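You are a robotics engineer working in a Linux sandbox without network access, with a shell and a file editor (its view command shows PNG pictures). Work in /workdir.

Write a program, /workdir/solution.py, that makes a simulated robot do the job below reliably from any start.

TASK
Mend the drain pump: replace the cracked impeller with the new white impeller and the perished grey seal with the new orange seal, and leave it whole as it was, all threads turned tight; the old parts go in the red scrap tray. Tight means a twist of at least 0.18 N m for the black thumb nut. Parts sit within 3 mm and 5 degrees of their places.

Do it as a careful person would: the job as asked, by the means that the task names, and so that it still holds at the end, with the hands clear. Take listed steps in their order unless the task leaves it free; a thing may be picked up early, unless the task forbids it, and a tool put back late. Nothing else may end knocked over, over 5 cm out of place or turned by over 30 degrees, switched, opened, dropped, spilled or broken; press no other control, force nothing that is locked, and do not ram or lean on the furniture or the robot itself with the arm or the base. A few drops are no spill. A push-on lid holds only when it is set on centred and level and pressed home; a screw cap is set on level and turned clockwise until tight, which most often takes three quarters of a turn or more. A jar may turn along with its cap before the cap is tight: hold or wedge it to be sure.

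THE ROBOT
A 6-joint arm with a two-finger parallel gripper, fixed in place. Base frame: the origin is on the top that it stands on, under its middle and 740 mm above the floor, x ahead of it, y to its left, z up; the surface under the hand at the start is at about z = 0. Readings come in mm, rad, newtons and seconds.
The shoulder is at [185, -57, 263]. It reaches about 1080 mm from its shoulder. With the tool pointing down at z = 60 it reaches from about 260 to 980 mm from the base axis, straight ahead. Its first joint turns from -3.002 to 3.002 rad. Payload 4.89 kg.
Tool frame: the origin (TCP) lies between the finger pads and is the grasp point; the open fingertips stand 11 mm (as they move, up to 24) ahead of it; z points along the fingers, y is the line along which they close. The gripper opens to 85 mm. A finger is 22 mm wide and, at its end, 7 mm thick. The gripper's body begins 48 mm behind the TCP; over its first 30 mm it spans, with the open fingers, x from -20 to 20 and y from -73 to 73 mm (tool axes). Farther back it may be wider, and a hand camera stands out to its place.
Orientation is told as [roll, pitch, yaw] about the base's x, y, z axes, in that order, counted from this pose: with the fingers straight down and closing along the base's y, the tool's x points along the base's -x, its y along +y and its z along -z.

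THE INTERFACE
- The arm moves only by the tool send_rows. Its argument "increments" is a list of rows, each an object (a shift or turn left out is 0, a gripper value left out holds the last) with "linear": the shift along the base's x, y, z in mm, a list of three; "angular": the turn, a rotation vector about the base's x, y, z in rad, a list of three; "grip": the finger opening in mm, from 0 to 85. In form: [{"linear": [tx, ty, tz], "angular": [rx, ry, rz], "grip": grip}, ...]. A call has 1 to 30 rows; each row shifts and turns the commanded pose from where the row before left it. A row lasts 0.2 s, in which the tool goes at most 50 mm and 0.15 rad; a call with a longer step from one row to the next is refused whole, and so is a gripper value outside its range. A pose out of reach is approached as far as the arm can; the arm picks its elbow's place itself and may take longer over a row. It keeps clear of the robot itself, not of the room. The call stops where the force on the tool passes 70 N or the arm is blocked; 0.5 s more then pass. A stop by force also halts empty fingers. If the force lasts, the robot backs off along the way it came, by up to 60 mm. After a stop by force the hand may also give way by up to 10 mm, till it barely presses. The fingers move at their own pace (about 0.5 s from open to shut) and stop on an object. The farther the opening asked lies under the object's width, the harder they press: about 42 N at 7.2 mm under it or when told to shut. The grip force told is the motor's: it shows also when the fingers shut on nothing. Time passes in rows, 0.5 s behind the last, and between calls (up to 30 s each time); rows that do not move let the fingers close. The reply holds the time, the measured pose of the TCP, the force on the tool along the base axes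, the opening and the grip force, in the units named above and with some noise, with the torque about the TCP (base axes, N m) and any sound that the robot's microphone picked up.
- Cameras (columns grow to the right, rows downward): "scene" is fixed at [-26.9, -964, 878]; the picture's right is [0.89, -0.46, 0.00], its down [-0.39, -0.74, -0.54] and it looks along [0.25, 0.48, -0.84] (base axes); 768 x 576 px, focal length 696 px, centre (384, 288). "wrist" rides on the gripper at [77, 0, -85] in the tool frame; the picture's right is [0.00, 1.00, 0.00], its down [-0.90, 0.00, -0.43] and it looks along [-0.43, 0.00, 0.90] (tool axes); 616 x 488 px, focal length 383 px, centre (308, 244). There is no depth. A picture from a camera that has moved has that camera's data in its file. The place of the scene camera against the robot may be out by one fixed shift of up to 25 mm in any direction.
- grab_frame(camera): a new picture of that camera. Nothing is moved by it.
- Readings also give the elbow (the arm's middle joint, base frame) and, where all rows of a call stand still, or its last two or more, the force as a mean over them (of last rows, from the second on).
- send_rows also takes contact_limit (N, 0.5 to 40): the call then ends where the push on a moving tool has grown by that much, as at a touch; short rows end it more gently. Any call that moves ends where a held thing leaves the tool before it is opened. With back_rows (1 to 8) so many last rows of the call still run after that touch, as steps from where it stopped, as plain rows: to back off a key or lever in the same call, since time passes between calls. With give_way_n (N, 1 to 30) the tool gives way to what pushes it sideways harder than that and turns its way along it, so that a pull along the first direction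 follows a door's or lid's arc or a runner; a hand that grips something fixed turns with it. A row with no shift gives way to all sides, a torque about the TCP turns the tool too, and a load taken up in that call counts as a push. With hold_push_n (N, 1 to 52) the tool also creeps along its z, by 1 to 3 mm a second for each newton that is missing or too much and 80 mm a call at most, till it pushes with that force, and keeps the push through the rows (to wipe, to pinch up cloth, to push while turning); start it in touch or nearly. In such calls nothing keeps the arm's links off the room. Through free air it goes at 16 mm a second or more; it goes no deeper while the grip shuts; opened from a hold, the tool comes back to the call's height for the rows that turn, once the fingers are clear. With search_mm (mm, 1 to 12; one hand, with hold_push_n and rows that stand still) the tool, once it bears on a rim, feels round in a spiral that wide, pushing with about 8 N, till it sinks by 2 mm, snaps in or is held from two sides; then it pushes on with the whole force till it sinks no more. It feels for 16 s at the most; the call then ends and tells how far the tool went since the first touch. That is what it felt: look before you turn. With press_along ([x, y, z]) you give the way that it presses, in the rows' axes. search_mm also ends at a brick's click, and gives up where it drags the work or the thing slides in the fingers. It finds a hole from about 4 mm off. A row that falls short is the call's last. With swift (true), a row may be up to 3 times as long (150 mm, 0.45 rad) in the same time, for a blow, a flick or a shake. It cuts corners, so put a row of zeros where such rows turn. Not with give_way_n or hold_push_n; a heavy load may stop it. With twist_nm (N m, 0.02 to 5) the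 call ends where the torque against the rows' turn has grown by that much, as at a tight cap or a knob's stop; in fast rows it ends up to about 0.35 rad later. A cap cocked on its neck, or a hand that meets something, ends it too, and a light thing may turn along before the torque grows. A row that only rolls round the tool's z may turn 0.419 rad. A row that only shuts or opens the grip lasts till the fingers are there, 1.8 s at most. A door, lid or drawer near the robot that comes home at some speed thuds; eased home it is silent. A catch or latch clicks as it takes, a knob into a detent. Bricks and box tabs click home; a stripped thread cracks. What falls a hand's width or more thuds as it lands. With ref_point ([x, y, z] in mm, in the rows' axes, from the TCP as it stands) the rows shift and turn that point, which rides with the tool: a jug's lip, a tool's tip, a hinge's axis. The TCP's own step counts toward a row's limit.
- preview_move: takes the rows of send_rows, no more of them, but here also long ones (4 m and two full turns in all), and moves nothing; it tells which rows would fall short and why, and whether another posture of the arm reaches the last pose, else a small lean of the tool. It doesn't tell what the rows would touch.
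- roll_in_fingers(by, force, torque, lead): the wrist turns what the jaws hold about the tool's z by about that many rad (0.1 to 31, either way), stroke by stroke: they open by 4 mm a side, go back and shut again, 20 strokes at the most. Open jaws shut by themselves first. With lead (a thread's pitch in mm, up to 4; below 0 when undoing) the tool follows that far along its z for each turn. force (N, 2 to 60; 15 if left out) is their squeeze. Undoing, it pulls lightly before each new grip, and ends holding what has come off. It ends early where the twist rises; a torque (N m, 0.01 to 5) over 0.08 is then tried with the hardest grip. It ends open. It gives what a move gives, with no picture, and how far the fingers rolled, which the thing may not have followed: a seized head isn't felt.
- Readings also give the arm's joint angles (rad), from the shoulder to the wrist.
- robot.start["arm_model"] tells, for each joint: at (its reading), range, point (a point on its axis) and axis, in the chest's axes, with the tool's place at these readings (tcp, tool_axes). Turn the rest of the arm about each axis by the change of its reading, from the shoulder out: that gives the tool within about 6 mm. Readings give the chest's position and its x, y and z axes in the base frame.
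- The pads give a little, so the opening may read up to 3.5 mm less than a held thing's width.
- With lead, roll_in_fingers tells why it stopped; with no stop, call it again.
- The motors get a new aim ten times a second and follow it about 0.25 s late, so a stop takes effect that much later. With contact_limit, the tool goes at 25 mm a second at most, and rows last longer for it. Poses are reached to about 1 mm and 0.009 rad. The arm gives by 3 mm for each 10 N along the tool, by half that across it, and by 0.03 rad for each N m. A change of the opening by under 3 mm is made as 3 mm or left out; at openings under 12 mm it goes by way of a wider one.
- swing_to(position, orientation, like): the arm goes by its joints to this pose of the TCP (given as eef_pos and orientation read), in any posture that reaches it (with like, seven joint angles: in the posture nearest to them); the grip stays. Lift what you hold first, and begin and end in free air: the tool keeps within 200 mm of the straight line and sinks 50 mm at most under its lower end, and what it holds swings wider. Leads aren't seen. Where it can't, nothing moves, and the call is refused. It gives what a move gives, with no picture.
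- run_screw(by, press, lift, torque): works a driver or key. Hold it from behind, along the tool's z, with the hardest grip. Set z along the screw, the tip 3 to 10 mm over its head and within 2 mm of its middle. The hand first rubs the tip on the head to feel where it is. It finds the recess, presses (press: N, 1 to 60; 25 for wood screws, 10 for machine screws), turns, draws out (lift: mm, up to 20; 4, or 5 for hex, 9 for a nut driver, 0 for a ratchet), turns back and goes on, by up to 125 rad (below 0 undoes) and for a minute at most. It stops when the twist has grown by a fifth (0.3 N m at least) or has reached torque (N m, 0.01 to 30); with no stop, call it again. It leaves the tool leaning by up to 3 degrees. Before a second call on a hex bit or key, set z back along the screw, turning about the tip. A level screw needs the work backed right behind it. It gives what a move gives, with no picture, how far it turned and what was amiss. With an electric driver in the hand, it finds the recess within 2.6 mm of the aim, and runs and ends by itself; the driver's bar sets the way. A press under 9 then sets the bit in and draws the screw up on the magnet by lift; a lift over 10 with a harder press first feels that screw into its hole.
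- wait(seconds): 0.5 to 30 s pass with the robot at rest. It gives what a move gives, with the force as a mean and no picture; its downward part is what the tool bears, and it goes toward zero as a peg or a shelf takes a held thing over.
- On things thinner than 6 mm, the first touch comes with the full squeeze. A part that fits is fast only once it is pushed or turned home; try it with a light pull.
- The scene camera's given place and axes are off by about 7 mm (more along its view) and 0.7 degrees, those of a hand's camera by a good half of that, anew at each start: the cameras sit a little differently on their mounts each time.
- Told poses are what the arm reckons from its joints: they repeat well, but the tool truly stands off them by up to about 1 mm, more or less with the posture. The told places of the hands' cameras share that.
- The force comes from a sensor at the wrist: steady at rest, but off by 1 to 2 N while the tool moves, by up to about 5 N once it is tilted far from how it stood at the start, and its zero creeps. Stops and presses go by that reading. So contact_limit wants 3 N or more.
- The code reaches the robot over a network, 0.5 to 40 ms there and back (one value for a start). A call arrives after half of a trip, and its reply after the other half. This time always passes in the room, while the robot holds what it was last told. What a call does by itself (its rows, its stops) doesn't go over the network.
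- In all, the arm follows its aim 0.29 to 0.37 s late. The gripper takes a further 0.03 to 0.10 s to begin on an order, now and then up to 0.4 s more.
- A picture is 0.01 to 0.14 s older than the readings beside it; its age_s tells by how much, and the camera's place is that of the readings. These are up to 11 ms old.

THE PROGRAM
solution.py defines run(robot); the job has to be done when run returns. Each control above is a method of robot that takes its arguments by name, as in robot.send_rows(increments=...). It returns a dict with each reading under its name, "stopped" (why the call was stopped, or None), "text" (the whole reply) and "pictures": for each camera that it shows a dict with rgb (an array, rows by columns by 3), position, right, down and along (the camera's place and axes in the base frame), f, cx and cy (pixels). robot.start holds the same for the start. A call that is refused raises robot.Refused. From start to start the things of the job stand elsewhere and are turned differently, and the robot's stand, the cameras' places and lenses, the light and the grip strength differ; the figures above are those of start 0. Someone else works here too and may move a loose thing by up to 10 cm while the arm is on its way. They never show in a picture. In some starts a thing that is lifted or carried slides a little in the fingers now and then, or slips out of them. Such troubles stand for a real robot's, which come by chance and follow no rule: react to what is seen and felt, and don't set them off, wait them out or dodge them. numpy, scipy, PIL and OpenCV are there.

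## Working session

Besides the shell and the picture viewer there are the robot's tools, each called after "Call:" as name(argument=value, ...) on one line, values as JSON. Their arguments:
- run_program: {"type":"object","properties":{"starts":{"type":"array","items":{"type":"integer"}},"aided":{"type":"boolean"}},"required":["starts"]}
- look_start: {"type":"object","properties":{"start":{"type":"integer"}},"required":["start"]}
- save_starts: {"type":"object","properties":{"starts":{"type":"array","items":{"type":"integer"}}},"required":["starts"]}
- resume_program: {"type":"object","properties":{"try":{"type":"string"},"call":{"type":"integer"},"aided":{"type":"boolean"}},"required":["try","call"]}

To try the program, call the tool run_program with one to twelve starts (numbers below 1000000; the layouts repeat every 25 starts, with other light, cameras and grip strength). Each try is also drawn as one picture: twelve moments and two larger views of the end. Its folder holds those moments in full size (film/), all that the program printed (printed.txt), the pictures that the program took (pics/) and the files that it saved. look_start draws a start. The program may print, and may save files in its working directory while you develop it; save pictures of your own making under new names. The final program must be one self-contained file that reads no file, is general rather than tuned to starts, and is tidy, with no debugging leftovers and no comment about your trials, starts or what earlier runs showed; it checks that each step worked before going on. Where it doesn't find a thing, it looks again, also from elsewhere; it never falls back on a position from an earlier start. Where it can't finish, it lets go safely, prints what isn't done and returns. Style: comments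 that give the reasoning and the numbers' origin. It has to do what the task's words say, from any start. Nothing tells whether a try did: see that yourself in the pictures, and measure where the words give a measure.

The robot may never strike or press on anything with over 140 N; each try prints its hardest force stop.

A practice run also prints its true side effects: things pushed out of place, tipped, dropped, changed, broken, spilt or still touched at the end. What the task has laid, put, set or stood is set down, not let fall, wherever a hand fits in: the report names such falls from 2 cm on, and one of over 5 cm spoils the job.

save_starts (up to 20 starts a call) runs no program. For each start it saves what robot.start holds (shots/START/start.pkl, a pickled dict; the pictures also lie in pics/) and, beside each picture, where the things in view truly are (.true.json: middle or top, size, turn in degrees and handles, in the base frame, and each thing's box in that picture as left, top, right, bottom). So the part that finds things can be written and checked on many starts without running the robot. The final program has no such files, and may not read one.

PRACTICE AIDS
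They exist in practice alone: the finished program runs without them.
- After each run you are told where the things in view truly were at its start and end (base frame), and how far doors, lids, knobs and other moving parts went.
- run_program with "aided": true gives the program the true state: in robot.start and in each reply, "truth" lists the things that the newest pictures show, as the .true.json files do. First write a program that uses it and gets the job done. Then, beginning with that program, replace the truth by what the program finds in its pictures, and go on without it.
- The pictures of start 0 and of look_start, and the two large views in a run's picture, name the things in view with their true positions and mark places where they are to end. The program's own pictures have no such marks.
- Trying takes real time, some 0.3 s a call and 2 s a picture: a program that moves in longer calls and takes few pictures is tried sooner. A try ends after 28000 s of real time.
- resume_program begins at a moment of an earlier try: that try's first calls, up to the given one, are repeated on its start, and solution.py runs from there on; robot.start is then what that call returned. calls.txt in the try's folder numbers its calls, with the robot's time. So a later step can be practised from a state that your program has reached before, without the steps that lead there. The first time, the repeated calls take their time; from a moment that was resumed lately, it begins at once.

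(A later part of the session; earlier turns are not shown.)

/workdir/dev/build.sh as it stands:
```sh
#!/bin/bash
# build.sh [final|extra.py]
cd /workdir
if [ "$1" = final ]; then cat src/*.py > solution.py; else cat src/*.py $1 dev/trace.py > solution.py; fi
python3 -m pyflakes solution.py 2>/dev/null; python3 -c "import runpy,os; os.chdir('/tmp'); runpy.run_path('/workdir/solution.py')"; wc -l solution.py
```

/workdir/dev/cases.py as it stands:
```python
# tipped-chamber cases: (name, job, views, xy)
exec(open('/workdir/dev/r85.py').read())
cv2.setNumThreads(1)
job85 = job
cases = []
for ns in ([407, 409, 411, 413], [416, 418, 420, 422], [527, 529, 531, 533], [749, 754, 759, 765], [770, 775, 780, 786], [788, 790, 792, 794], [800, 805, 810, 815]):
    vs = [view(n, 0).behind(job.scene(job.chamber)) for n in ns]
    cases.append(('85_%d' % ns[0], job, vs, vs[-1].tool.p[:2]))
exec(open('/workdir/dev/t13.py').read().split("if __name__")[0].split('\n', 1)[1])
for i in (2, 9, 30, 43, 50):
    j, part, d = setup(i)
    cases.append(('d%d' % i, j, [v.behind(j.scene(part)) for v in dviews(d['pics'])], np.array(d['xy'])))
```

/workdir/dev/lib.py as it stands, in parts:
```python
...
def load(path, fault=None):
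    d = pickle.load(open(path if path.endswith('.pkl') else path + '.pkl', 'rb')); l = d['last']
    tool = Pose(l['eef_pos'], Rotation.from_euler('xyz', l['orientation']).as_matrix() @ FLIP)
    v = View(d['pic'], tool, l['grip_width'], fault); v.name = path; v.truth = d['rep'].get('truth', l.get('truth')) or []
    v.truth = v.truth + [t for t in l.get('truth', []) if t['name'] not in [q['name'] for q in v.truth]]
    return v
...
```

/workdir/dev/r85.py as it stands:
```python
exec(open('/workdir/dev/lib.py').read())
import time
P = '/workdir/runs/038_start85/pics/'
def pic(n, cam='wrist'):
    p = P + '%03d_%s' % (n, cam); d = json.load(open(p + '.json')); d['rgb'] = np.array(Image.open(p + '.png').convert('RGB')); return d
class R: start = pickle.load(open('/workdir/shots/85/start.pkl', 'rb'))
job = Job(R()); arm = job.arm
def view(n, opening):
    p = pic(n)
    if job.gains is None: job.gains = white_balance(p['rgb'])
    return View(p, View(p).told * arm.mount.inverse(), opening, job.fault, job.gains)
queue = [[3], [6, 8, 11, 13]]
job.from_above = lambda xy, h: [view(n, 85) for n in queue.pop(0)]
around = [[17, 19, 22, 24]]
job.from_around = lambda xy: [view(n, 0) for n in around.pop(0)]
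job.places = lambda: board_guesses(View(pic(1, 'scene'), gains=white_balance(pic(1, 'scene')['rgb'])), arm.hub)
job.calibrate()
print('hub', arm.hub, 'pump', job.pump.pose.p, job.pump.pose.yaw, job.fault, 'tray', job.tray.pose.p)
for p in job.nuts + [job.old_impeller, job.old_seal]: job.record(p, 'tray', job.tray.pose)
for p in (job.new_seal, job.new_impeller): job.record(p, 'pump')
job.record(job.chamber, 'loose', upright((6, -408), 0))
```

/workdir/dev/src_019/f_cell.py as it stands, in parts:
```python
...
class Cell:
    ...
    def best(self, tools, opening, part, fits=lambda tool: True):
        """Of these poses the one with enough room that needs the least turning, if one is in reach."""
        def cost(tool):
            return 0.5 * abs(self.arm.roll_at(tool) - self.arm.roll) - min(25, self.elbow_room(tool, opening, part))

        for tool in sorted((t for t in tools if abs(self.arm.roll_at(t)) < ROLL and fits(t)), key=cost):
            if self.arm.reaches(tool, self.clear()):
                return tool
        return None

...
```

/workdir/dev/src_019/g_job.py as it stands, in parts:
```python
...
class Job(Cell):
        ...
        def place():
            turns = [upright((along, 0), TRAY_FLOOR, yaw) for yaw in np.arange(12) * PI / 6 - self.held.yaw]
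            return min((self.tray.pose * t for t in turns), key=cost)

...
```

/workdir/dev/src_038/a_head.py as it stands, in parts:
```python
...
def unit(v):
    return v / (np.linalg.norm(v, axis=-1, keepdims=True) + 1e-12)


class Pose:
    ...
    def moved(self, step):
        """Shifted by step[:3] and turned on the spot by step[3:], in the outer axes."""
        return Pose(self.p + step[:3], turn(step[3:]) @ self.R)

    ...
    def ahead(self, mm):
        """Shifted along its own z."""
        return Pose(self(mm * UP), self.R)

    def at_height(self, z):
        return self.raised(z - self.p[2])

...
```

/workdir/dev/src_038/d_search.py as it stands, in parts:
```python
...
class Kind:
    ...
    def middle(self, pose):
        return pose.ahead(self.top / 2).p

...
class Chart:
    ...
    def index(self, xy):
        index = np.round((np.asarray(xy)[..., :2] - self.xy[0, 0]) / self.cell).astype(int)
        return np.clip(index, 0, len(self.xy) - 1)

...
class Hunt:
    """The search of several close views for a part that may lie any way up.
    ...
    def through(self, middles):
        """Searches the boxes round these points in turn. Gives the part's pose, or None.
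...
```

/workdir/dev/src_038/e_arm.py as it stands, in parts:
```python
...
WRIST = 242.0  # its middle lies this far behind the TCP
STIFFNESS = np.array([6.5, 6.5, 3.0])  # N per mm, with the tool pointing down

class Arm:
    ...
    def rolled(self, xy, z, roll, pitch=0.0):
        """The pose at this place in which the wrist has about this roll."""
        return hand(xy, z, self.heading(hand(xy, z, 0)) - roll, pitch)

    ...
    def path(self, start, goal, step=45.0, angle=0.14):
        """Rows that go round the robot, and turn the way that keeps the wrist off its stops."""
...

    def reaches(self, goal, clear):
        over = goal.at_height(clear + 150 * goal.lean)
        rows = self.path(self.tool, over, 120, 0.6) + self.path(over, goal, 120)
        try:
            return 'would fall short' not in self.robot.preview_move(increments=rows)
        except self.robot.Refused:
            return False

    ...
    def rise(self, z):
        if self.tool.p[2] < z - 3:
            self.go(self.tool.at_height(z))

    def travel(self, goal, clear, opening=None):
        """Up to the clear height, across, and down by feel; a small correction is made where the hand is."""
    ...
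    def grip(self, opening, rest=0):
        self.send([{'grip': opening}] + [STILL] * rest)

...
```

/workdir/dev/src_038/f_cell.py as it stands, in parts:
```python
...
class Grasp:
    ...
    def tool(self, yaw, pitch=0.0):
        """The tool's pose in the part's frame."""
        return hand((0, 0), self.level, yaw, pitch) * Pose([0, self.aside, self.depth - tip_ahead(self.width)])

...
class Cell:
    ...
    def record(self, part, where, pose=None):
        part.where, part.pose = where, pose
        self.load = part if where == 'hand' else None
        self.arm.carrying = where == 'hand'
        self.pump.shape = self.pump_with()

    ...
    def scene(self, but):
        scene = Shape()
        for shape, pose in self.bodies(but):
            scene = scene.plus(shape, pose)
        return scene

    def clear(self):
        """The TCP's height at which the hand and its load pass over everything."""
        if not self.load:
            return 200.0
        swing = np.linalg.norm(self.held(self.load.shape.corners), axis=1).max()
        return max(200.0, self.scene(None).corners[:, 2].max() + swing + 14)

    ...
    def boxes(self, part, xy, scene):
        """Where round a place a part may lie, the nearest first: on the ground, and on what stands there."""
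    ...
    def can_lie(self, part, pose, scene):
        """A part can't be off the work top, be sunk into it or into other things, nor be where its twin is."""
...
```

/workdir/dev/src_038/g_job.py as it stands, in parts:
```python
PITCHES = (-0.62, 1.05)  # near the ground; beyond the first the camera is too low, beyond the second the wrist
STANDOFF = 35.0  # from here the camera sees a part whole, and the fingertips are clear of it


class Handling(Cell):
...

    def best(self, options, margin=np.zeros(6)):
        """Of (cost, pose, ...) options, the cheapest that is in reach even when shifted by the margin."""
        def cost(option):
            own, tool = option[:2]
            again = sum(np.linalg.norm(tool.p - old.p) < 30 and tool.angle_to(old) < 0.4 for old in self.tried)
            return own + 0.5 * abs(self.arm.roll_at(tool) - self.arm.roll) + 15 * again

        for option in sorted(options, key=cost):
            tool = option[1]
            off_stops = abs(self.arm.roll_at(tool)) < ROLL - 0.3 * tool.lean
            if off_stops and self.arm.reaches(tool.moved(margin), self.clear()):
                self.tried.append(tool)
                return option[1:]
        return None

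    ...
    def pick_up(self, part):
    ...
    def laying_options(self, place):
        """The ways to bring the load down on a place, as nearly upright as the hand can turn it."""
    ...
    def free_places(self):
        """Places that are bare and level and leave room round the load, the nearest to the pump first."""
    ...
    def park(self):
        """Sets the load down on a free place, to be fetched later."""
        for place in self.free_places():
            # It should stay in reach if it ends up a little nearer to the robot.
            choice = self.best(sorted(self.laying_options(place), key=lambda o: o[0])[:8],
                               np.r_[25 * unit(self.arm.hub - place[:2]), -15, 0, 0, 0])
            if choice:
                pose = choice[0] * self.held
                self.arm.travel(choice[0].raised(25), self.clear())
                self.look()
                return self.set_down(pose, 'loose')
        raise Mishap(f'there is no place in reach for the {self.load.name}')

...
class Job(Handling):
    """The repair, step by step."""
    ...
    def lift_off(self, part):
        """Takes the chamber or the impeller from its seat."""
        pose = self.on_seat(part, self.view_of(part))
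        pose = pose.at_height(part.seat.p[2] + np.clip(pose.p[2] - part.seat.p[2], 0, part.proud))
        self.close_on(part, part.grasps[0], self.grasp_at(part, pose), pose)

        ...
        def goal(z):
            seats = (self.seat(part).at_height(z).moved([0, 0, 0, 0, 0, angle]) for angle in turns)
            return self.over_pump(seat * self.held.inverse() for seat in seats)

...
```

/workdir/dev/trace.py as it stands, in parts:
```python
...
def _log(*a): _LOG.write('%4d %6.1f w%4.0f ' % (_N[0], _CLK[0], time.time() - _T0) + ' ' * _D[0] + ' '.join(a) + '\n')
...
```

```bash
cd /workdir && cat /tmp/bash_jobs.1000/28adb8c90244/std*; cat > /tmp/a.py <<'EOF'
exec(open('/workdir/dev/cases.py').read())
for name, j, vs, xy in cases:
    if name == 'd50': continue
    part = j.chamber; scene = j.scene(part); t0 = time.time()
    h = Hunt(vs, part, lambda p: j.can_lie(part, p, scene)); p = h.through(j.boxes(part, xy, scene)); print(name, p and (part.middle(p), p.tilt), h.merit, '%.0fs' % (time.time() - t0), flush=True)
EOF
python3 /tmp/a.py
```

```text
56
29 second thumb nut [-680.0, -431.0, -726.0] nothing
30 chamber [203.0, -515.0, 43.0] nothing
32 perished seal [0, 0, -700] nothing
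34 first thumb nut [252.0, -392.0, 18.0] 0 5s merit 0.67 [-0.6  0.3 -0.1] dt 8 XXXX 16 opts 1.2s cost 48 lean 0.30 w 26
50 chamber [-12.0, -722.0, 28.0] 136 36s merit 0.13 [182.4 228.8 118.7] dt 75 none 
60 new seal [-1230.0, -366.0, -712.0] 90 50s merit 0.06 [1495.4 -338.2  761.1] dt 3 none 
hub [59.9  -0.08] pump [ 231.67 -447.71    0.  ] -1.5460562328857983 [ 2.61  2.57 -1.16  0.    0.01  0.  ] tray [ 210.71 -691.82    9.  ]
85_407 (array([ 174.14, -557.83,   44.7 ]), 2.3777149639931765) 0.5542035398230089 15s
85_416 (array([ 174.24, -557.84,   45.01]), 2.3774479235463) 1.075221238938053 8s
85_527 (array([  29.39, -449.82,   46.99]), 0.9742248944901222) 1.2444690265486726 9s
85_749 (array([   9.91, -408.93,   32.84]), 1.563729087171061) 0.713495575221239 14s
85_770 (array([   9.86, -408.99,   33.14]), 1.5721404343313414) 1.0376106194690264 10s
85_788 None 0.00663716814159292 25s
85_800 (array([   9.89, -408.98,   33.  ]), 1.567801709350321) 0.9800884955752213 9s
d2 (array([ 319.13, -417.91,   40.18]), 0.1623011234778711) 1.295353982300885 11s
d9 (array([  94.17, -396.08,   35.35]), 0.001930092155758903) 1.1991150442477876 11s
d30 (array([ 191.78, -523.09,   47.22]), 2.5982339211192125) 0.7245575221238938 23s
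d43 (array([  75.59, -426.14,   46.96]), 0.9775072156043045) 1.0066371681415929 10s
```

```bash
cd /workdir && python3 - <<'EOF'
p='/workdir/src/e_arm.py'; s=open(p).read()
old=s[s.index('    def reaches(self, goal, clear):'):s.index("        try:\n            return 'would fall short'")]
new='''    def reaches(self, goal, clear):
        """Whether the hand can come down short of a pose, go into it along its fingers, and rise from it."""
        short, z = goal.ahead(-STANDOFF), clear + 150 * goal.lean
        stops = [self.tool, short.at_height(z), short, goal, goal.at_height(z)]
        rows = [row for start, end in zip(stops, stops[1:]) for row in self.path(start, end, 120, 0.6)]
'''
s=s.replace(old,new)
s=s.replace("STIFFNESS = np", "STANDOFF = 35.0  # from so far short of a part the camera sees it whole, and the fingertips are clear of it\nSTIFFNESS = np")
open(p,'w').write(s)
p='/workdir/src/g_job.py'; s=open(p).read()
s=s.replace("STANDOFF = 35.0  # from here the camera sees a part whole, and the fingertips are clear of it\n","")
s=s.replace('''    def best(self, options, margin=np.zeros(6)):
        """Of (cost, pose, ...) options, the cheapest that is in reach even when shifted by the margin."""''','''    def best(self, options):
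        """Of (cost, pose, ...) options, the cheapest that is in reach."""''')
s=s.replace("self.arm.reaches(tool.moved(margin), self.clear())","self.arm.reaches(tool, self.clear())")
s=s.replace('''            # It should stay in reach if it ends up a little nearer to the robot.
            choice = self.best(sorted(self.laying_options(place), key=lambda o: o[0])[:8],
                               np.r_[25 * unit(self.arm.hub - place[:2]), -15, 0, 0, 0])
''','''            # The upright hand has to reach it there, also if it ends up a little nearer to the robot.
            nearer = place[:2] + 25 * unit(self.arm.hub - place[:2])
            if not self.arm.reaches(self.arm.rolled(nearer, place[2] + self.load.top - 5, 0), self.clear()):
                continue
            choice = self.best(sorted(self.laying_options(place), key=lambda o: o[0])[:8])
''')
open(p,'w').write(s)
EOF
diff -r dev/src_038 src; cat dev/h2.py; python3 - <<'EOF'
exec(open('/workdir/dev/lib.py').read())
class R: start = pickle.load(open('/workdir/shots/85/start.pkl', 'rb'))
job = Job(R())
for p in job.parts: print(p.name, p.top, p.grasps[0].tool(0).p)
EOF
(python3 dev/t13.py 'range(0,31)' > /tmp/new1.txt & python3 dev/t13.py 'range(31,62)' > /tmp/new2.txt; wait) > /dev/null 2>&1 &
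```

```text
diff -r dev/src_038/d_search.py src/d_search.py
275,277c275,279
<     def spun(self, guess):
<         """The core's pose from a guess, turned about its axis till the rest of the shape fits best."""
<         pose, _ = fit(self.views, self.kind.core, guess, (3, 3, 3, 0.2, 0.2, 0.2), reaches=(5, 4, 3, 2))
---
>     def pursue(self, guess):
>         """Fits the core to a guess, and turns it about its axis till the rest of the shape fits best."""
>         # A guess may be tilted by 0.25 rad, which puts a large part's rim far off.
>         reaches = np.geomspace(2 + 0.3 * self.radius, 2, 7)
>         pose, _ = fit(self.views, self.kind.core, guess, (3, 3, 3, 0.2, 0.2, 0.2), reaches=reaches)
280c282,285
<         return max(poses, key=lambda p: sum(self.scores(self.kind.shape, p, np.zeros((len(self.views), 1, 2))))[0])
---
>         pose = max(poses, key=lambda p: sum(self.scores(self.kind.shape, p, np.zeros((len(self.views), 1, 2))))[0])
>         self.weigh(pose)
>         if self.kind.period > PI:  # the chamber's ears fit either way round
>             self.weigh(pose * upright((0, 0), 0, PI))
295c300
<                 self.weigh(self.spun(guess))
---
>                 self.pursue(guess)
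302,303c307
<             self.weigh(self.spun(guess))
<         self.weigh(self.pose * upright((0, 0), 0, PI))
---
>             self.pursue(guess)
diff -r dev/src_038/e_arm.py src/e_arm.py
13a14
> STANDOFF = 35.0  # from so far short of a part the camera sees it whole, and the fingertips are clear of it
114,115c115,118
<         over = goal.at_height(clear + 150 * goal.lean)
<         rows = self.path(self.tool, over, 120, 0.6) + self.path(over, goal, 120)
---
>         """Whether the hand can come down short of a pose, go into it along its fingers, and rise from it."""
>         short, z = goal.ahead(-STANDOFF), clear + 150 * goal.lean
>         stops = [self.tool, short.at_height(z), short, goal, goal.at_height(z)]
>         rows = [row for start, end in zip(stops, stops[1:]) for row in self.path(start, end, 120, 0.6)]
diff -r dev/src_038/g_job.py src/g_job.py
4d3
< STANDOFF = 35.0  # from here the camera sees a part whole, and the fingertips are clear of it
35,36c34,35
<     def best(self, options, margin=np.zeros(6)):
<         """Of (cost, pose, ...) options, the cheapest that is in reach even when shifted by the margin."""
---
>     def best(self, options):
>         """Of (cost, pose, ...) options, the cheapest that is in reach."""
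45c44
<             if off_stops and self.arm.reaches(tool.moved(margin), self.clear()):
---
>             if off_stops and self.arm.reaches(tool, self.clear()):
156,158c155,159
<             # It should stay in reach if it ends up a little nearer to the robot.
<             choice = self.best(sorted(self.laying_options(place), key=lambda o: o[0])[:8],
<                                np.r_[25 * unit(self.arm.hub - place[:2]), -15, 0, 0, 0])
---
>             # The upright hand has to reach it there, also if it ends up a little nearer to the robot.
>             nearer = place[:2] + 25 * unit(self.arm.hub - place[:2])
>             if not self.arm.reaches(self.arm.rolled(nearer, place[2] + self.load.top - 5, 0), self.clear()):
>                 continue
>             choice = self.best(sorted(self.laying_options(place), key=lambda o: o[0])[:8])

import re
def run(robot):
    job = Job(robot); arm = job.arm
    print('hub', arm.hub)
    for bearing in (-1.9, -1.2, 0, 1.6):
        arm.go(arm.rolled(arm.hub + 560 * np.array([math.cos(bearing), math.sin(bearing)]), 400, 0))
        for z in (25, 110, 200, 255, 300, 350, 470):
            out = []
            for roll in (-2.8, -2.35, -1.6, -0.8, 0, 0.8, 1.6, 2.35, 2.8):
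                at = lambda r: arm.rolled(arm.hub + r * np.array([math.cos(bearing), math.sin(bearing)]), z, roll)
                rows = arm.path(arm.tool, at(500), 150, 0.7); n = len(rows)
                rs = list(range(500, 180, -20))
                for a, b in zip(rs, rs[1:]): rows += arm.path(at(a), at(b), 100, 1)
                r = robot.preview_move(increments=rows).get('would fall short')
                if r:
                    k = int(re.search(r'\d+', r).group()) - n
                    out.append('%d%s' % (rs[max(0, k - 1)], 'b' if 'body' in r.split(';')[0] else 'j'))
                else: out.append('ok')
            print(bearing, z, ' '.join(out))
first thumb nut 18 [ 0.    0.   30.02]
second thumb nut 18 [ 0.    0.   30.02]
chamber 70 [ 0.    0.   77.68]
cracked impeller 24.7 [ 0.    0.   38.97]
new impeller 24.7 [ 0.    0.   38.97]
perished seal 12 [ 0.   24.3  30.25]
new seal 12 [ 0.   24.3  30.25]
```

```bash
cd /workdir && sed -i 's/place\[2\] + self.load.top - 5, 0)/place[2] + self.load.grasps[0].level, 0)/' src/g_job.py && awk 'length>120' src/*.py; cat > dev/h3.py <<'EOF'


# ---- harness: drops the chamber tipped, twice, and lets the job recover ----
import random
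def _drop(self, rng):
    arm, part = self.arm, self.chamber
    if part.where == 'pump': self.lift_off(part)
    elif part.where == 'loose': self.pick_up(part)
    arm.rise(self.clear())
    place = self.free_places()[0][:2]; s = rng.uniform(0.3, 1.0)
    xy = self.pump.pose.p[:2] * (1 - s) + place * s
    for _ in range(10):
        goal = arm.rolled(xy, self.clear() + 5, rng.uniform(-2.3, 2.3), rng.choice([0.5, 0.7, 0.9, -0.5]))
        if arm.reaches(goal, self.clear()): break
    arm.travel(goal, self.clear())
    arm.carrying = False; arm.grip(85, 3); arm.grip(0)
    print('HARNESS drop call', _N[0]); _log('HARNESS drop')
    self.record(part, 'loose', arm.tool * self.held)
Job.drop = _drop
def _steps(self):
    yield 'find', self.calibrate, ()
    for part in self.nuts: yield 'nut', self.put_aside, (part,)
    rng = random.Random(repr(self.robot.start['eef_pos']) + str(int(self.robot.start['pictures']['scene']['rgb'].sum())))
    for k in range(3):
        yield 'drop', self.drop, (rng,)
        yield 'locate', self.locate, (self.chamber,)
        yield 'tilt', lambda: print('tilt %.2f' % (self.chamber.pose.tilt if self.chamber.pose else 0)), ()
        yield 'fit', self.put_on, (self.chamber,)
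Job.steps = _steps
EOF
dev/build.sh dev/h3.py
```

```text
1938 solution.py
```

Call:
run_program(starts=[1,3,5,8,10,12,14,16,18,20,22,24], aided=true)

```text
start 1: the program ran to its end; ended at 791 s after 353 calls; force stops 0; side effects: wp chamber on the floor; picture: runs/040_start1/film.png
truly, at the start (base frame, mm): pump motor middle [267.0, -441.0, 70.0], turned -72.0 degrees; new orange seal middle [396.0, -329.0, 15.0], turned 28.0 degrees; grey pump chamber middle [254.0, -445.0, 110.0], turned -72.0 degrees; new white impeller middle [286.0, -195.0, 21.0], turned 70.0 degrees; black thumb nut middle [250.0, -390.0, 126.0], turned -72.0 degrees; black thumb nut middle [284.0, -492.0, 126.0], turned -72.0 degrees; tray top [298.0, -694.0, 13.0], turned -85.0 degrees; drain pump leaflet middle [593.0, -406.0, 133.0], turned -85.0 degrees; pump repair board middle [329.0, -481.0, 5.0], turned -85.0 degrees
truly, at the end (base frame, mm): pump motor middle [267.0, -441.0, 70.0], turned -72.0 degrees; new orange seal middle [396.0, -329.0, 15.0], turned 28.0 degrees; new white impeller middle [286.0, -195.0, 21.0], turned 70.0 degrees; black thumb nut middle [402.0, -430.0, 18.0], turned 36.0 degrees; black thumb nut middle [138.0, -478.0, 9.0], turned 37.0 degrees; cracked impeller middle [267.0, -441.0, 100.0], turned -72.0 degrees; perished grey seal middle [267.0, -441.0, 81.0], turned -72.0 degrees; tray top [298.0, -694.0, 13.0], turned -85.0 degrees; drain pump leaflet middle [593.0, -406.0, 133.0], turned -85.0 degrees
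HARNESS drop call 160
tilt 0.20
HARNESS drop call 218
Stopped: the chamber is nowhere to be seen. Not done: locate; tilt; fit; drop; locate; tilt; fit.
t 791 wall 1958 cpu 276 calls 353

start 3: the program ran to its end; ended at 784 s after 346 calls; force stops 0; side effects: wp chamber on the floor; picture: runs/040_start3/film.png
truly, at the start (base frame, mm): pump motor middle [266.0, -504.0, 70.0], turned -108.0 degrees; new orange seal middle [340.0, -340.0, 15.0], turned -110.0 degrees; grey pump chamber middle [253.0, -500.0, 110.0], turned -108.0 degrees; new white impeller middle [190.0, -361.0, 21.0], turned -116.0 degrees; black thumb nut middle [283.0, -452.0, 126.0], turned -108.0 degrees; black thumb nut middle [250.0, -555.0, 126.0], turned -108.0 degrees; tray top [216.0, -738.0, 13.0], turned -94.0 degrees
truly, at the end (base frame, mm): pump motor middle [266.0, -504.0, 70.0], turned -108.0 degrees; new orange seal middle [340.0, -339.0, 15.0], turned -110.0 degrees; new white impeller middle [190.0, -361.0, 21.0], turned -116.0 degrees; black thumb nut middle [100.0, -486.0, 14.0], turned -180.0 degrees; black thumb nut middle [355.0, -647.0, 18.0], turned 156.0 degrees; cracked impeller middle [266.0, -504.0, 100.0], turned -108.0 degrees; perished grey seal middle [266.0, -504.0, 81.0], turned -108.0 degrees; tray top [216.0, -738.0, 13.0], turned -94.0 degrees; red scrap tray middle [216.0, -738.0, 23.0], turned -94.0 degrees; drain pump leaflet middle [552.0, -531.0, 133.0], turned -94.0 degrees; pump repair board middle [282.0, -533.0, 5.0], turned -94.0 degrees
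Mishap: the fingers lost the second thumb nut.
HARNESS drop call 230
Stopped: the chamber is nowhere to be seen. Not done: locate; tilt; fit; drop; locate; tilt; fit; drop; locate; tilt; fit.
t 784 wall 1945 cpu 273 calls 346

start 5: the program ran to its end; ended at 657 s after 355 calls; force stops 0; side effects: wp chamber was dropped, not set down; picture: runs/040_start5/film.png
truly, at the start (base frame, mm): pump motor middle [295.0, -431.0, 70.0], turned -66.0 degrees; new orange seal middle [323.0, -270.0, 15.0], turned -19.0 degrees; grey pump chamber middle [283.0, -436.0, 110.0], turned -66.0 degrees; new white impeller middle [242.0, -281.0, 21.0], turned 1.0 degrees; black thumb nut middle [273.0, -382.0, 126.0], turned -66.0 degrees; black thumb nut middle [318.0, -480.0, 126.0], turned -66.0 degrees; perished grey seal middle [295.0, -431.0, 81.0], turned -66.0 degrees; tray top [299.0, -641.0, 13.0], turned -161.0 degrees; pump repair board middle [332.0, -486.0, 5.0], turned -85.0 degrees
truly, at the end (base frame, mm): pump motor middle [295.0, -431.0, 70.0], turned -66.0 degrees; new orange seal middle [323.0, -270.0, 15.0], turned -19.0 degrees; grey pump chamber middle [283.0, -436.0, 110.0], turned -66.0 degrees; new white impeller middle [242.0, -281.0, 21.0], turned 1.0 degrees; black thumb nut middle [157.0, -396.0, 10.0], turned 8.0 degrees; black thumb nut middle [404.0, -351.0, 18.0], turned 65.0 degrees; cracked impeller middle [295.0, -431.0, 100.0], turned -66.0 degrees; tray top [299.0, -641.0, 13.0], turned -161.0 degrees; pump repair board middle [332.0, -486.0, 5.0], turned -85.0 degrees; red scrap tray middle [299.0, -641.0, 23.0], turned -161.0 degrees; drain pump leaflet middle [599.0, -428.0, 133.0], turned -86.0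 degrees
HARNESS drop call 161
tilt 0.00
HARNESS drop call 221
tilt 0.34
HARNESS drop call 282
tilt 1.57
The pump is mended.
t 657 wall 1600 cpu 54 calls 355

start 8: the program ran to its end; ended at 712 s after 383 calls; force stops 0; side effects: wp chamber was dropped, not set down; picture: runs/040_start8/film.png
truly, at the start (base frame, mm): pump motor middle [238.0, -534.0, 70.0], turned -107.0 degrees; new orange seal middle [322.0, -377.0, 15.0], turned 37.0 degrees; grey pump chamber middle [225.0, -530.0, 110.0], turned -107.0 degrees; new white impeller middle [143.0, -309.0, 21.0], turned 140.0 degrees; black thumb nut middle [254.0, -482.0, 126.0], turned -107.0 degrees; black thumb nut middle [222.0, -586.0, 126.0], turned -107.0 degrees; cracked impeller middle [238.0, -534.0, 100.0], turned -107.0 degrees; perished grey seal middle [238.0, -534.0, 81.0], turned -107.0 degrees; tray top [155.0, -746.0, 13.0], turned -93.0 degrees; pump repair board middle [216.0, -539.0, 5.0], turned -93.0 degrees; drain pump leaflet middle [498.0, -458.0, 133.0], turned -92.0 degrees
truly, at the end (base frame, mm): pump motor middle [238.0, -534.0, 70.0], turned -107.0 degrees; new orange seal middle [322.0, -378.0, 15.0], turned 37.0 degrees; grey pump chamber middle [225.0, -530.0, 110.0], turned -107.0 degrees; new white impeller middle [142.0, -309.0, 21.0], turned 140.0 degrees; black thumb nut middle [221.0, -367.0, 18.0], turned -55.0 degrees; black thumb nut middle [137.0, -407.0, 18.0], turned -43.0 degrees; cracked impeller middle [238.0, -534.0, 100.0], turned -107.0 degrees; tray top [155.0, -746.0, 13.0], turned -93.0 degrees; pump repair board middle [216.0, -539.0, 5.0], turned -93.0 degrees; drain pump leaflet middle [520.0, -462.0, 133.0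], turned -87.0 degrees; red scrap tray middle [155.0, -746.0, 23.0], turned -93.0 degrees
HARNESS drop call 166
tilt 2.49
HARNESS drop call 275
tilt 0.00
HARNESS drop call 334
tilt 0.00
The pump is mended.
t 712 wall 1732 cpu 91 calls 383

start 10: the program ran to its end; ended at 934 s after 568 calls; force stops 0; side effects: wp chamber was dropped, not set down; picture: runs/040_start10/film.png
truly, at the start (base frame, mm): pump motor middle [232.0, -447.0, 70.0], turned -89.0 degrees; new orange seal middle [368.0, -440.0, 15.0], turned -121.0 degrees; grey pump chamber middle [218.0, -448.0, 110.0], turned -89.0 degrees; new white impeller middle [400.0, -210.0, 21.0], turned 61.0 degrees; black thumb nut middle [231.0, -393.0, 126.0], turned -89.0 degrees; black thumb nut middle [233.0, -501.0, 126.0], turned -89.0 degrees; tray top [211.0, -691.0, 13.0], turned -91.0 degrees; red scrap tray middle [211.0, -691.0, 23.0], turned -91.0 degrees; pump repair board middle [266.0, -482.0, 5.0], turned -91.0 degrees
truly, at the end (base frame, mm): pump motor middle [232.0, -447.0, 70.0], turned -89.0 degrees; new orange seal middle [368.0, -440.0, 15.0], turned -121.0 degrees; grey pump chamber middle [219.0, -446.0, 110.0], turned -89.0 degrees; new white impeller middle [400.0, -210.0, 21.0], turned 61.0 degrees; black thumb nut middle [345.0, -583.0, 18.0], turned 35.0 degrees; black thumb nut middle [349.0, -319.0, 18.0], turned 153.0 degrees; cracked impeller middle [232.0, -447.0, 100.0], turned -89.0 degrees; tray top [211.0, -691.0, 13.0], turned -91.0 degrees; pump repair board middle [266.0, -482.0, 5.0], turned -91.0 degrees; drain pump leaflet middle [535.0, -458.0, 133.0], turned -91.0 degrees; red scrap tray middle [211.0, -691.0, 23.0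], turned -91.0 degrees
HARNESS drop call 164
tilt 1.12
HARNESS drop call 260
tilt 1.57
Mishap: the chamber didn't come to rest where it should.
HARNESS drop call 472
tilt 1.12
The pump is mended.
t 934 wall 2311 cpu 123 calls 568

start 12: the program ran to its end; ended at 665 s after 359 calls; force stops 0; side effects: wp chamber was dropped, not set down; picture: runs/040_start12/film.png
truly, at the start (base frame, mm): pump motor middle [260.0, -481.0, 70.0], turned 105.0 degrees; new orange seal middle [129.0, -652.0, 15.0], turned -85.0 degrees; grey pump chamber middle [273.0, -477.0, 110.0], turned 105.0 degrees; new white impeller middle [380.0, -464.0, 21.0], turned 71.0 degrees; black thumb nut middle [273.0, -533.0, 126.0], turned 105.0 degrees; black thumb nut middle [246.0, -429.0, 126.0], turned 105.0 degrees; cracked impeller middle [260.0, -481.0, 100.0], turned 105.0 degrees; tray top [302.0, -238.0, 13.0], turned 89.0 degrees; pump repair board middle [250.0, -448.0, 5.0], turned 89.0 degrees; red scrap tray middle [302.0, -238.0, 23.0], turned 89.0 degrees; drain pump leaflet middle [-24.0, -467.0, 133.0], turned 89.0 degrees
truly, at the end (base frame, mm): pump motor middle [260.0, -481.0, 70.0], turned 105.0 degrees; new orange seal middle [129.0, -652.0, 15.0], turned -85.0 degrees; grey pump chamber middle [273.0, -478.0, 110.0], turned 104.0 degrees; new white impeller middle [380.0, -464.0, 21.0], turned 71.0 degrees; black thumb nut middle [372.0, -612.0, 18.0], turned -143.0 degrees; black thumb nut middle [296.0, -632.0, 18.0], turned -145.0 degrees; cracked impeller middle [260.0, -481.0, 100.0], turned 105.0 degrees; tray top [302.0, -238.0, 13.0], turned 89.0 degrees; pump repair board middle [250.0, -448.0, 5.0], turned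 89.0 degrees; drain pump leaflet middle [-24.0, -467.0, 133.0], turned 89.0 degrees; red scrap tray middle [302.0, -238.0, 23.0], turned 89.0 degrees
HARNESS drop call 162
tilt 0.00
HARNESS drop call 220
tilt 0.15
HARNESS drop call 278
tilt 1.57
The pump is mended.
t 665 wall 1682 cpu 69 calls 359

start 14: the program ran to its end; ended at 900 s after 448 calls; force stops 0; side effects: wp chamber was dropped, not set down; picture: runs/040_start14/film.png
truly, at the start (base frame, mm): pump motor middle [536.0, -176.0, 70.0], turned -58.0 degrees; new orange seal middle [490.0, -13.0, 15.0], turned -125.0 degrees; grey pump chamber middle [525.0, -183.0, 110.0], turned -58.0 degrees; new white impeller middle [281.0, -46.0, 21.0], turned -113.0 degrees; black thumb nut middle [508.0, -131.0, 126.0], turned -58.0 degrees; black thumb nut middle [565.0, -222.0, 126.0], turned -58.0 degrees; tray top [431.0, -337.0, 13.0], turned 171.0 degrees; red scrap tray middle [431.0, -337.0, 23.0], turned 171.0 degrees
truly, at the end (base frame, mm): pump motor middle [536.0, -176.0, 70.0], turned -58.0 degrees; new orange seal middle [490.0, -13.0, 15.0], turned -125.0 degrees; grey pump chamber middle [525.0, -183.0, 110.0], turned -58.0 degrees; new white impeller middle [281.0, -46.0, 21.0], turned -113.0 degrees; black thumb nut middle [577.0, -379.0, 18.0], turned 37.0 degrees; black thumb nut middle [670.0, -299.0, 18.0], turned 59.0 degrees; cracked impeller middle [536.0, -176.0, 100.0], turned -58.0 degrees; tray top [431.0, -337.0, 13.0], turned 171.0 degrees; pump repair board middle [508.0, -218.0, 5.0], turned -48.0 degrees; drain pump leaflet middle [702.0, -6.0, 133.0], turned -50.0 degrees; red scrap tray middle [431.0, -337.0, 23.0], turned 171.0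 degrees
HARNESS drop call 160
tilt 2.43
HARNESS drop call 297
tilt 1.57
HARNESS drop call 402
tilt 0.00
The pump is mended.
t 900 wall 2164 cpu 176 calls 448

start 16: the program ran to its end; ended at 580 s after 330 calls; force stops 0; side effects: wp chamber was dropped, not set down; picture: runs/040_start16/film.png
truly, at the start (base frame, mm): pump motor middle [550.0, -291.0, 70.0], turned -45.0 degrees; new orange seal middle [423.0, -89.0, 15.0], turned -151.0 degrees; grey pump chamber middle [540.0, -300.0, 110.0], turned -45.0 degrees; new white impeller middle [450.0, -405.0, 21.0], turned 30.0 degrees; black thumb nut middle [511.0, -253.0, 126.0], turned -45.0 degrees; black thumb nut middle [588.0, -329.0, 126.0], turned -45.0 degrees; cracked impeller middle [550.0, -291.0, 100.0], turned -45.0 degrees; tray top [586.0, -503.0, 13.0], turned -46.0 degrees; drain pump leaflet middle [630.0, -69.0, 133.0], turned -47.0 degrees; pump repair board middle [477.0, -317.0, 5.0], turned -46.0 degrees; red scrap tray middle [586.0, -503.0, 23.0], turned -46.0 degrees
truly, at the end (base frame, mm): pump motor middle [550.0, -291.0, 70.0], turned -45.0 degrees; new orange seal middle [423.0, -89.0, 15.0], turned -151.0 degrees; grey pump chamber middle [540.0, -300.0, 110.0], turned -45.0 degrees; new white impeller middle [450.0, -405.0, 21.0], turned 30.0 degrees; black thumb nut middle [427.0, -191.0, 18.0], turned 67.0 degrees; black thumb nut middle [674.0, -387.0, 18.0], turned 65.0 degrees; cracked impeller middle [550.0, -291.0, 100.0], turned -45.0 degrees; tray top [586.0, -503.0, 13.0], turned -46.0 degrees; pump repair board middle [477.0, -317.0, 5.0], turned -46.0 degrees; drain pump leaflet middle [630.0, -69.0, 133.0], turned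 -47.0 degrees; red scrap tray middle [586.0, -503.0, 23.0], turned -46.0 degrees
HARNESS drop call 160
tilt 0.00
HARNESS drop call 226
tilt 0.00
HARNESS drop call 284
tilt 0.00
The pump is mended.
t 580 wall 1491 cpu 57 calls 330

start 18: the program ran to its end; ended at 1046 s after 600 calls; force stops 0; side effects: wp chamber was dropped, not set down; picture: runs/040_start18/film.png
truly, at the start (base frame, mm): pump motor middle [325.0, -405.0, 70.0], turned -106.0 degrees; new orange seal middle [410.0, -201.0, 15.0], turned 89.0 degrees; grey pump chamber middle [312.0, -401.0, 110.0], turned -106.0 degrees; new white impeller middle [296.0, -192.0, 21.0], turned 110.0 degrees; black thumb nut middle [341.0, -353.0, 126.0], turned -106.0 degrees; black thumb nut middle [310.0, -457.0, 126.0], turned -106.0 degrees; tray top [275.0, -672.0, 13.0], turned -86.0 degrees; drain pump leaflet middle [575.0, -409.0, 133.0], turned -86.0 degrees; pump repair board middle [310.0, -458.0, 5.0], turned -86.0 degrees
truly, at the end (base frame, mm): pump motor middle [325.0, -405.0, 70.0], turned -106.0 degrees; new orange seal middle [410.0, -201.0, 15.0], turned 89.0 degrees; grey pump chamber middle [313.0, -401.0, 110.0], turned -106.0 degrees; new white impeller middle [296.0, -192.0, 21.0], turned 110.0 degrees; black thumb nut middle [117.0, -403.0, 9.0], turned -57.0 degrees; black thumb nut middle [397.0, -565.0, 18.0], turned -53.0 degrees; cracked impeller middle [325.0, -405.0, 100.0], turned -106.0 degrees; tray top [275.0, -672.0, 13.0], turned -86.0 degrees; pump repair board middle [310.0, -458.0, 5.0], turned -86.0 degrees; drain pump leaflet middle [575.0, -409.0, 133.0], turned -86.0 degrees; red scrap tray middle [275.0, -672.0, 23.0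], turned -86.0 degrees
HARNESS drop call 160
tilt 1.57
Mishap: the hand can't get at the chamber.
HARNESS drop call 494
tilt 0.00
HARNESS drop call 553
tilt 0.00
The pump is mended.
t 1046 wall 2576 cpu 235 calls 600

start 20: the program ran to its end; ended at 972 s after 489 calls; force stops 0; side effects: wp chamber on the floor; picture: runs/040_start20/film.png
truly, at the start (base frame, mm): pump motor middle [294.0, -434.0, 70.0], turned -72.0 degrees; new orange seal middle [306.0, -228.0, 15.0], turned 84.0 degrees; grey pump chamber middle [281.0, -438.0, 110.0], turned -72.0 degrees; new white impeller middle [145.0, -518.0, 21.0], turned 17.0 degrees; black thumb nut middle [277.0, -382.0, 126.0], turned -72.0 degrees; black thumb nut middle [310.0, -485.0, 126.0], turned -72.0 degrees; tray top [242.0, -628.0, 13.0], turned 9.0 degrees; drain pump leaflet middle [547.0, -398.0, 133.0], turned -86.0 degrees
truly, at the end (base frame, mm): pump motor middle [294.0, -434.0, 70.0], turned -72.0 degrees; new orange seal middle [306.0, -228.0, 15.0], turned 84.0 degrees; new white impeller middle [152.0, -546.0, 21.0], turned -7.0 degrees; black thumb nut middle [398.0, -666.0, 18.0], turned 26.0 degrees; black thumb nut middle [142.0, -402.0, 18.0], turned 6.0 degrees; cracked impeller middle [294.0, -434.0, 100.0], turned -72.0 degrees; perished grey seal middle [294.0, -434.0, 81.0], turned -72.0 degrees; tray top [242.0, -628.0, 13.0], turned 9.0 degrees
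Mishap: the fingers lost the second thumb nut.
HARNESS drop call 185
tilt 0.00
HARNESS drop call 305
tilt 0.00
HARNESS drop call 365
Stopped: the chamber is nowhere to be seen. Not done: locate; tilt; fit.
t 972 wall 2305 cpu 275 calls 489

start 22: the program ran to its end; ended at 886 s after 484 calls; force stops 0; side effects: wp chamber was dropped, not set down; picture: runs/040_start22/film.png
truly, at the start (base frame, mm): pump motor middle [352.0, -441.0, 70.0], turned -137.0 degrees; new orange seal middle [342.0, -235.0, 15.0], turned 11.0 degrees; grey pump chamber middle [343.0, -431.0, 110.0], turned -137.0 degrees; new white impeller middle [202.0, -406.0, 21.0], turned 112.0 degrees; black thumb nut middle [391.0, -404.0, 126.0], turned -137.0 degrees; black thumb nut middle [313.0, -478.0, 126.0], turned -137.0 degrees; tray top [301.0, -668.0, 13.0], turned -85.0 degrees; red scrap tray middle [301.0, -668.0, 23.0], turned -85.0 degrees
truly, at the end (base frame, mm): pump motor middle [352.0, -441.0, 70.0], turned -137.0 degrees; new orange seal middle [342.0, -235.0, 15.0], turned 11.0 degrees; grey pump chamber middle [344.0, -431.0, 110.0], turned -136.0 degrees; new white impeller middle [201.0, -403.0, 21.0], turned 110.0 degrees; black thumb nut middle [281.0, -329.0, 18.0], turned -114.0 degrees; black thumb nut middle [433.0, -545.0, 18.0], turned 157.0 degrees; cracked impeller middle [352.0, -441.0, 100.0], turned -137.0 degrees; tray top [301.0, -668.0, 13.0], turned -85.0 degrees; pump repair board middle [331.0, -455.0, 5.0], turned -85.0 degrees; drain pump leaflet middle [609.0, -371.0, 133.0], turned -86.0 degrees; red scrap tray middle [301.0, -668.0, 23.0], turned -85.0 degrees
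HARNESS drop call 156
tilt 2.38
HARNESS drop call 271
tilt 0.98
HARNESS drop call 370
tilt 2.38
The pump is mended.
t 886 wall 2080 cpu 126 calls 484

start 24: the program ran to its end; ended at 636 s after 277 calls; force stops 0; side effects: none; picture: runs/040_start24/film.png
truly, at the start (base frame, mm): pump motor middle [289.0, -543.0, 70.0], turned -82.0 degrees; new orange seal middle [408.0, -333.0, 15.0], turned 26.0 degrees; grey pump chamber middle [276.0, -545.0, 110.0], turned -82.0 degrees; new white impeller middle [141.0, -550.0, 21.0], turned 120.0 degrees; black thumb nut middle [282.0, -490.0, 126.0], turned -82.0 degrees; black thumb nut middle [296.0, -597.0, 126.0], turned -82.0 degrees; tray top [205.0, -750.0, 13.0], turned -95.0 degrees; pump repair board middle [273.0, -545.0, 5.0], turned -95.0 degrees; red scrap tray middle [205.0, -750.0, 23.0], turned -95.0 degrees
truly, at the end (base frame, mm): pump motor middle [289.0, -543.0, 70.0], turned -82.0 degrees; new orange seal middle [408.0, -333.0, 15.0], turned 26.0 degrees; new white impeller middle [141.0, -550.0, 21.0], turned 120.0 degrees; black thumb nut middle [342.0, -694.0, 18.0], turned 37.0 degrees; black thumb nut middle [281.0, -387.0, 18.0], turned -54.0 degrees; cracked impeller middle [289.0, -543.0, 100.0], turned -82.0 degrees; perished grey seal middle [289.0, -543.0, 81.0], turned -82.0 degrees; tray top [205.0, -750.0, 13.0], turned -95.0 degrees; drain pump leaflet middle [555.0, -521.0, 133.0], turned -93.0 degrees
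HARNESS drop call 169
Stopped: the chamber is nowhere to be seen. Not done: locate; tilt; fit; drop; locate; tilt; fit; drop; locate; tilt; fit.
t 636 wall 1673 cpu 236 calls 277
```

```bash
cd /workdir; cat /tmp/new1.txt /tmp/new2.txt | grep -c ' OK'; cat /tmp/new1.txt /tmp/new2.txt | grep -v ' OK'; grep -n "TRUTH grey pump chamber\|HARNESS\|= hunt" runs/040_start24/log.txt | tail -24 | cut -c1-180; echo; grep -n "TRUTH drain pump leaflet\|HARNESS" runs/040_start8/log.txt | cut -c1-180
```

```text
57
29 second thumb nut [-680.0, -431.0, -726.0] nothing
32 perished seal [0, 0, -700] 0 124s merit 0.19 [ 449.3 -541.3  738.5] dt 56 none 
34 first thumb nut [252.0, -392.0, 18.0] 0 5s merit 0.65 [-0.6  0.1 -0. ] dt 9 XXXX 17 opts 1.2s cost 44 lean 0.30 w 26
50 chamber [-12.0, -722.0, 28.0] 136 48s merit 0.12 [170.1 369.5  82.7] dt 58 none 
60 new seal [-1230.0, -366.0, -712.0] 90 57s merit 0.08 [1450.3 -300.5  752. ] dt 32 none 
6:   1    0.0 w   1       TRUTH grey pump chamber [([276.0, -545.0, 110.0], -82.0, 0)]
393: 158  272.3 w 712        TRUTH grey pump chamber [([276.0, -544.0, 110.0], -82.0, 0)]
395: 159  273.4 w 716        TRUTH grey pump chamber [([276.0, -545.0, 110.0], -82.0, 0)]
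412: 161  277.0 w 729          TRUTH grey pump chamber [([276.0, -545.0, 135.0], -82.0, 0)]
415: 162  278.3 w 732      TRUTH grey pump chamber [([276.0, -545.0, 188.0], -82.0, 0)]
420: 164  279.6 w 735      TRUTH grey pump chamber [([276.0, -544.0, 263.0], -82.0, 0)]
422: 165  286.3 w 750      TRUTH grey pump chamber [([55.0, -454.0, 262.0], 66.0, 27)]
424: 166  287.5 w 753      TRUTH grey pump chamber [([44.0, -443.0, 262.0], 52.0, 29)]
426: 167  291.0 w 761      TRUTH grey pump chamber [([43.0, -442.0, 191.0], 52.0, 29)]
428: 168  292.8 w 765      TRUTH grey pump chamber [([-103.0, -321.0, 35.0], 57.0, 180)]
430: 169  294.3 w 767  HARNESS drop
455: 191  320.7 w 856  = hunt <-92.3 -328.1 69.8 y-2.150 l0.003>v 0.41 cpu 23
476: 211  369.6 w 944  = hunt None 0.00 cpu 9
485: 219  390.0 w1060  = hunt None 0.00 cpu 37
494: 227  432.1 w1144  = hunt None 0.00 cpu 15
503: 235  459.1 w1233  = hunt None 0.00 cpu 37
512: 243  502.0 w1329  = hunt None 0.00 cpu 16
521: 251  530.1 w1452  = hunt None 0.00 cpu 52
530: 259  572.9 w1562  = hunt None 0.00 cpu 21
539: 267  606.2 w1623  = hunt None 0.00 cpu 9
548: 275  627.9 w1664  = hunt None 0.00 cpu 6

13:   1    0.0 w   1       TRUTH drain pump leaflet [([498.0, -458.0, 133.0], -92.0, 0)]
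415: 165  276.9 w 714      TRUTH drain pump leaflet [([501.0, -458.0, 133.0], -91.0, 0)]
417: 166  278.1 w 716  HARNESS drop
552: 222  426.9 w1051         TRUTH drain pump leaflet [([516.0, -462.0, 133.0], -88.0, 0)]
558: 224  428.2 w1054         TRUTH drain pump leaflet [([521.0, -462.0, 134.0], -88.0, 1)]
567: 226  430.3 w1058          TRUTH drain pump leaflet [([520.0, -462.0, 133.0], -87.0, 0)]
729: 275  511.8 w1264  HARNESS drop
912: 334  622.9 w1535  HARNESS drop
```

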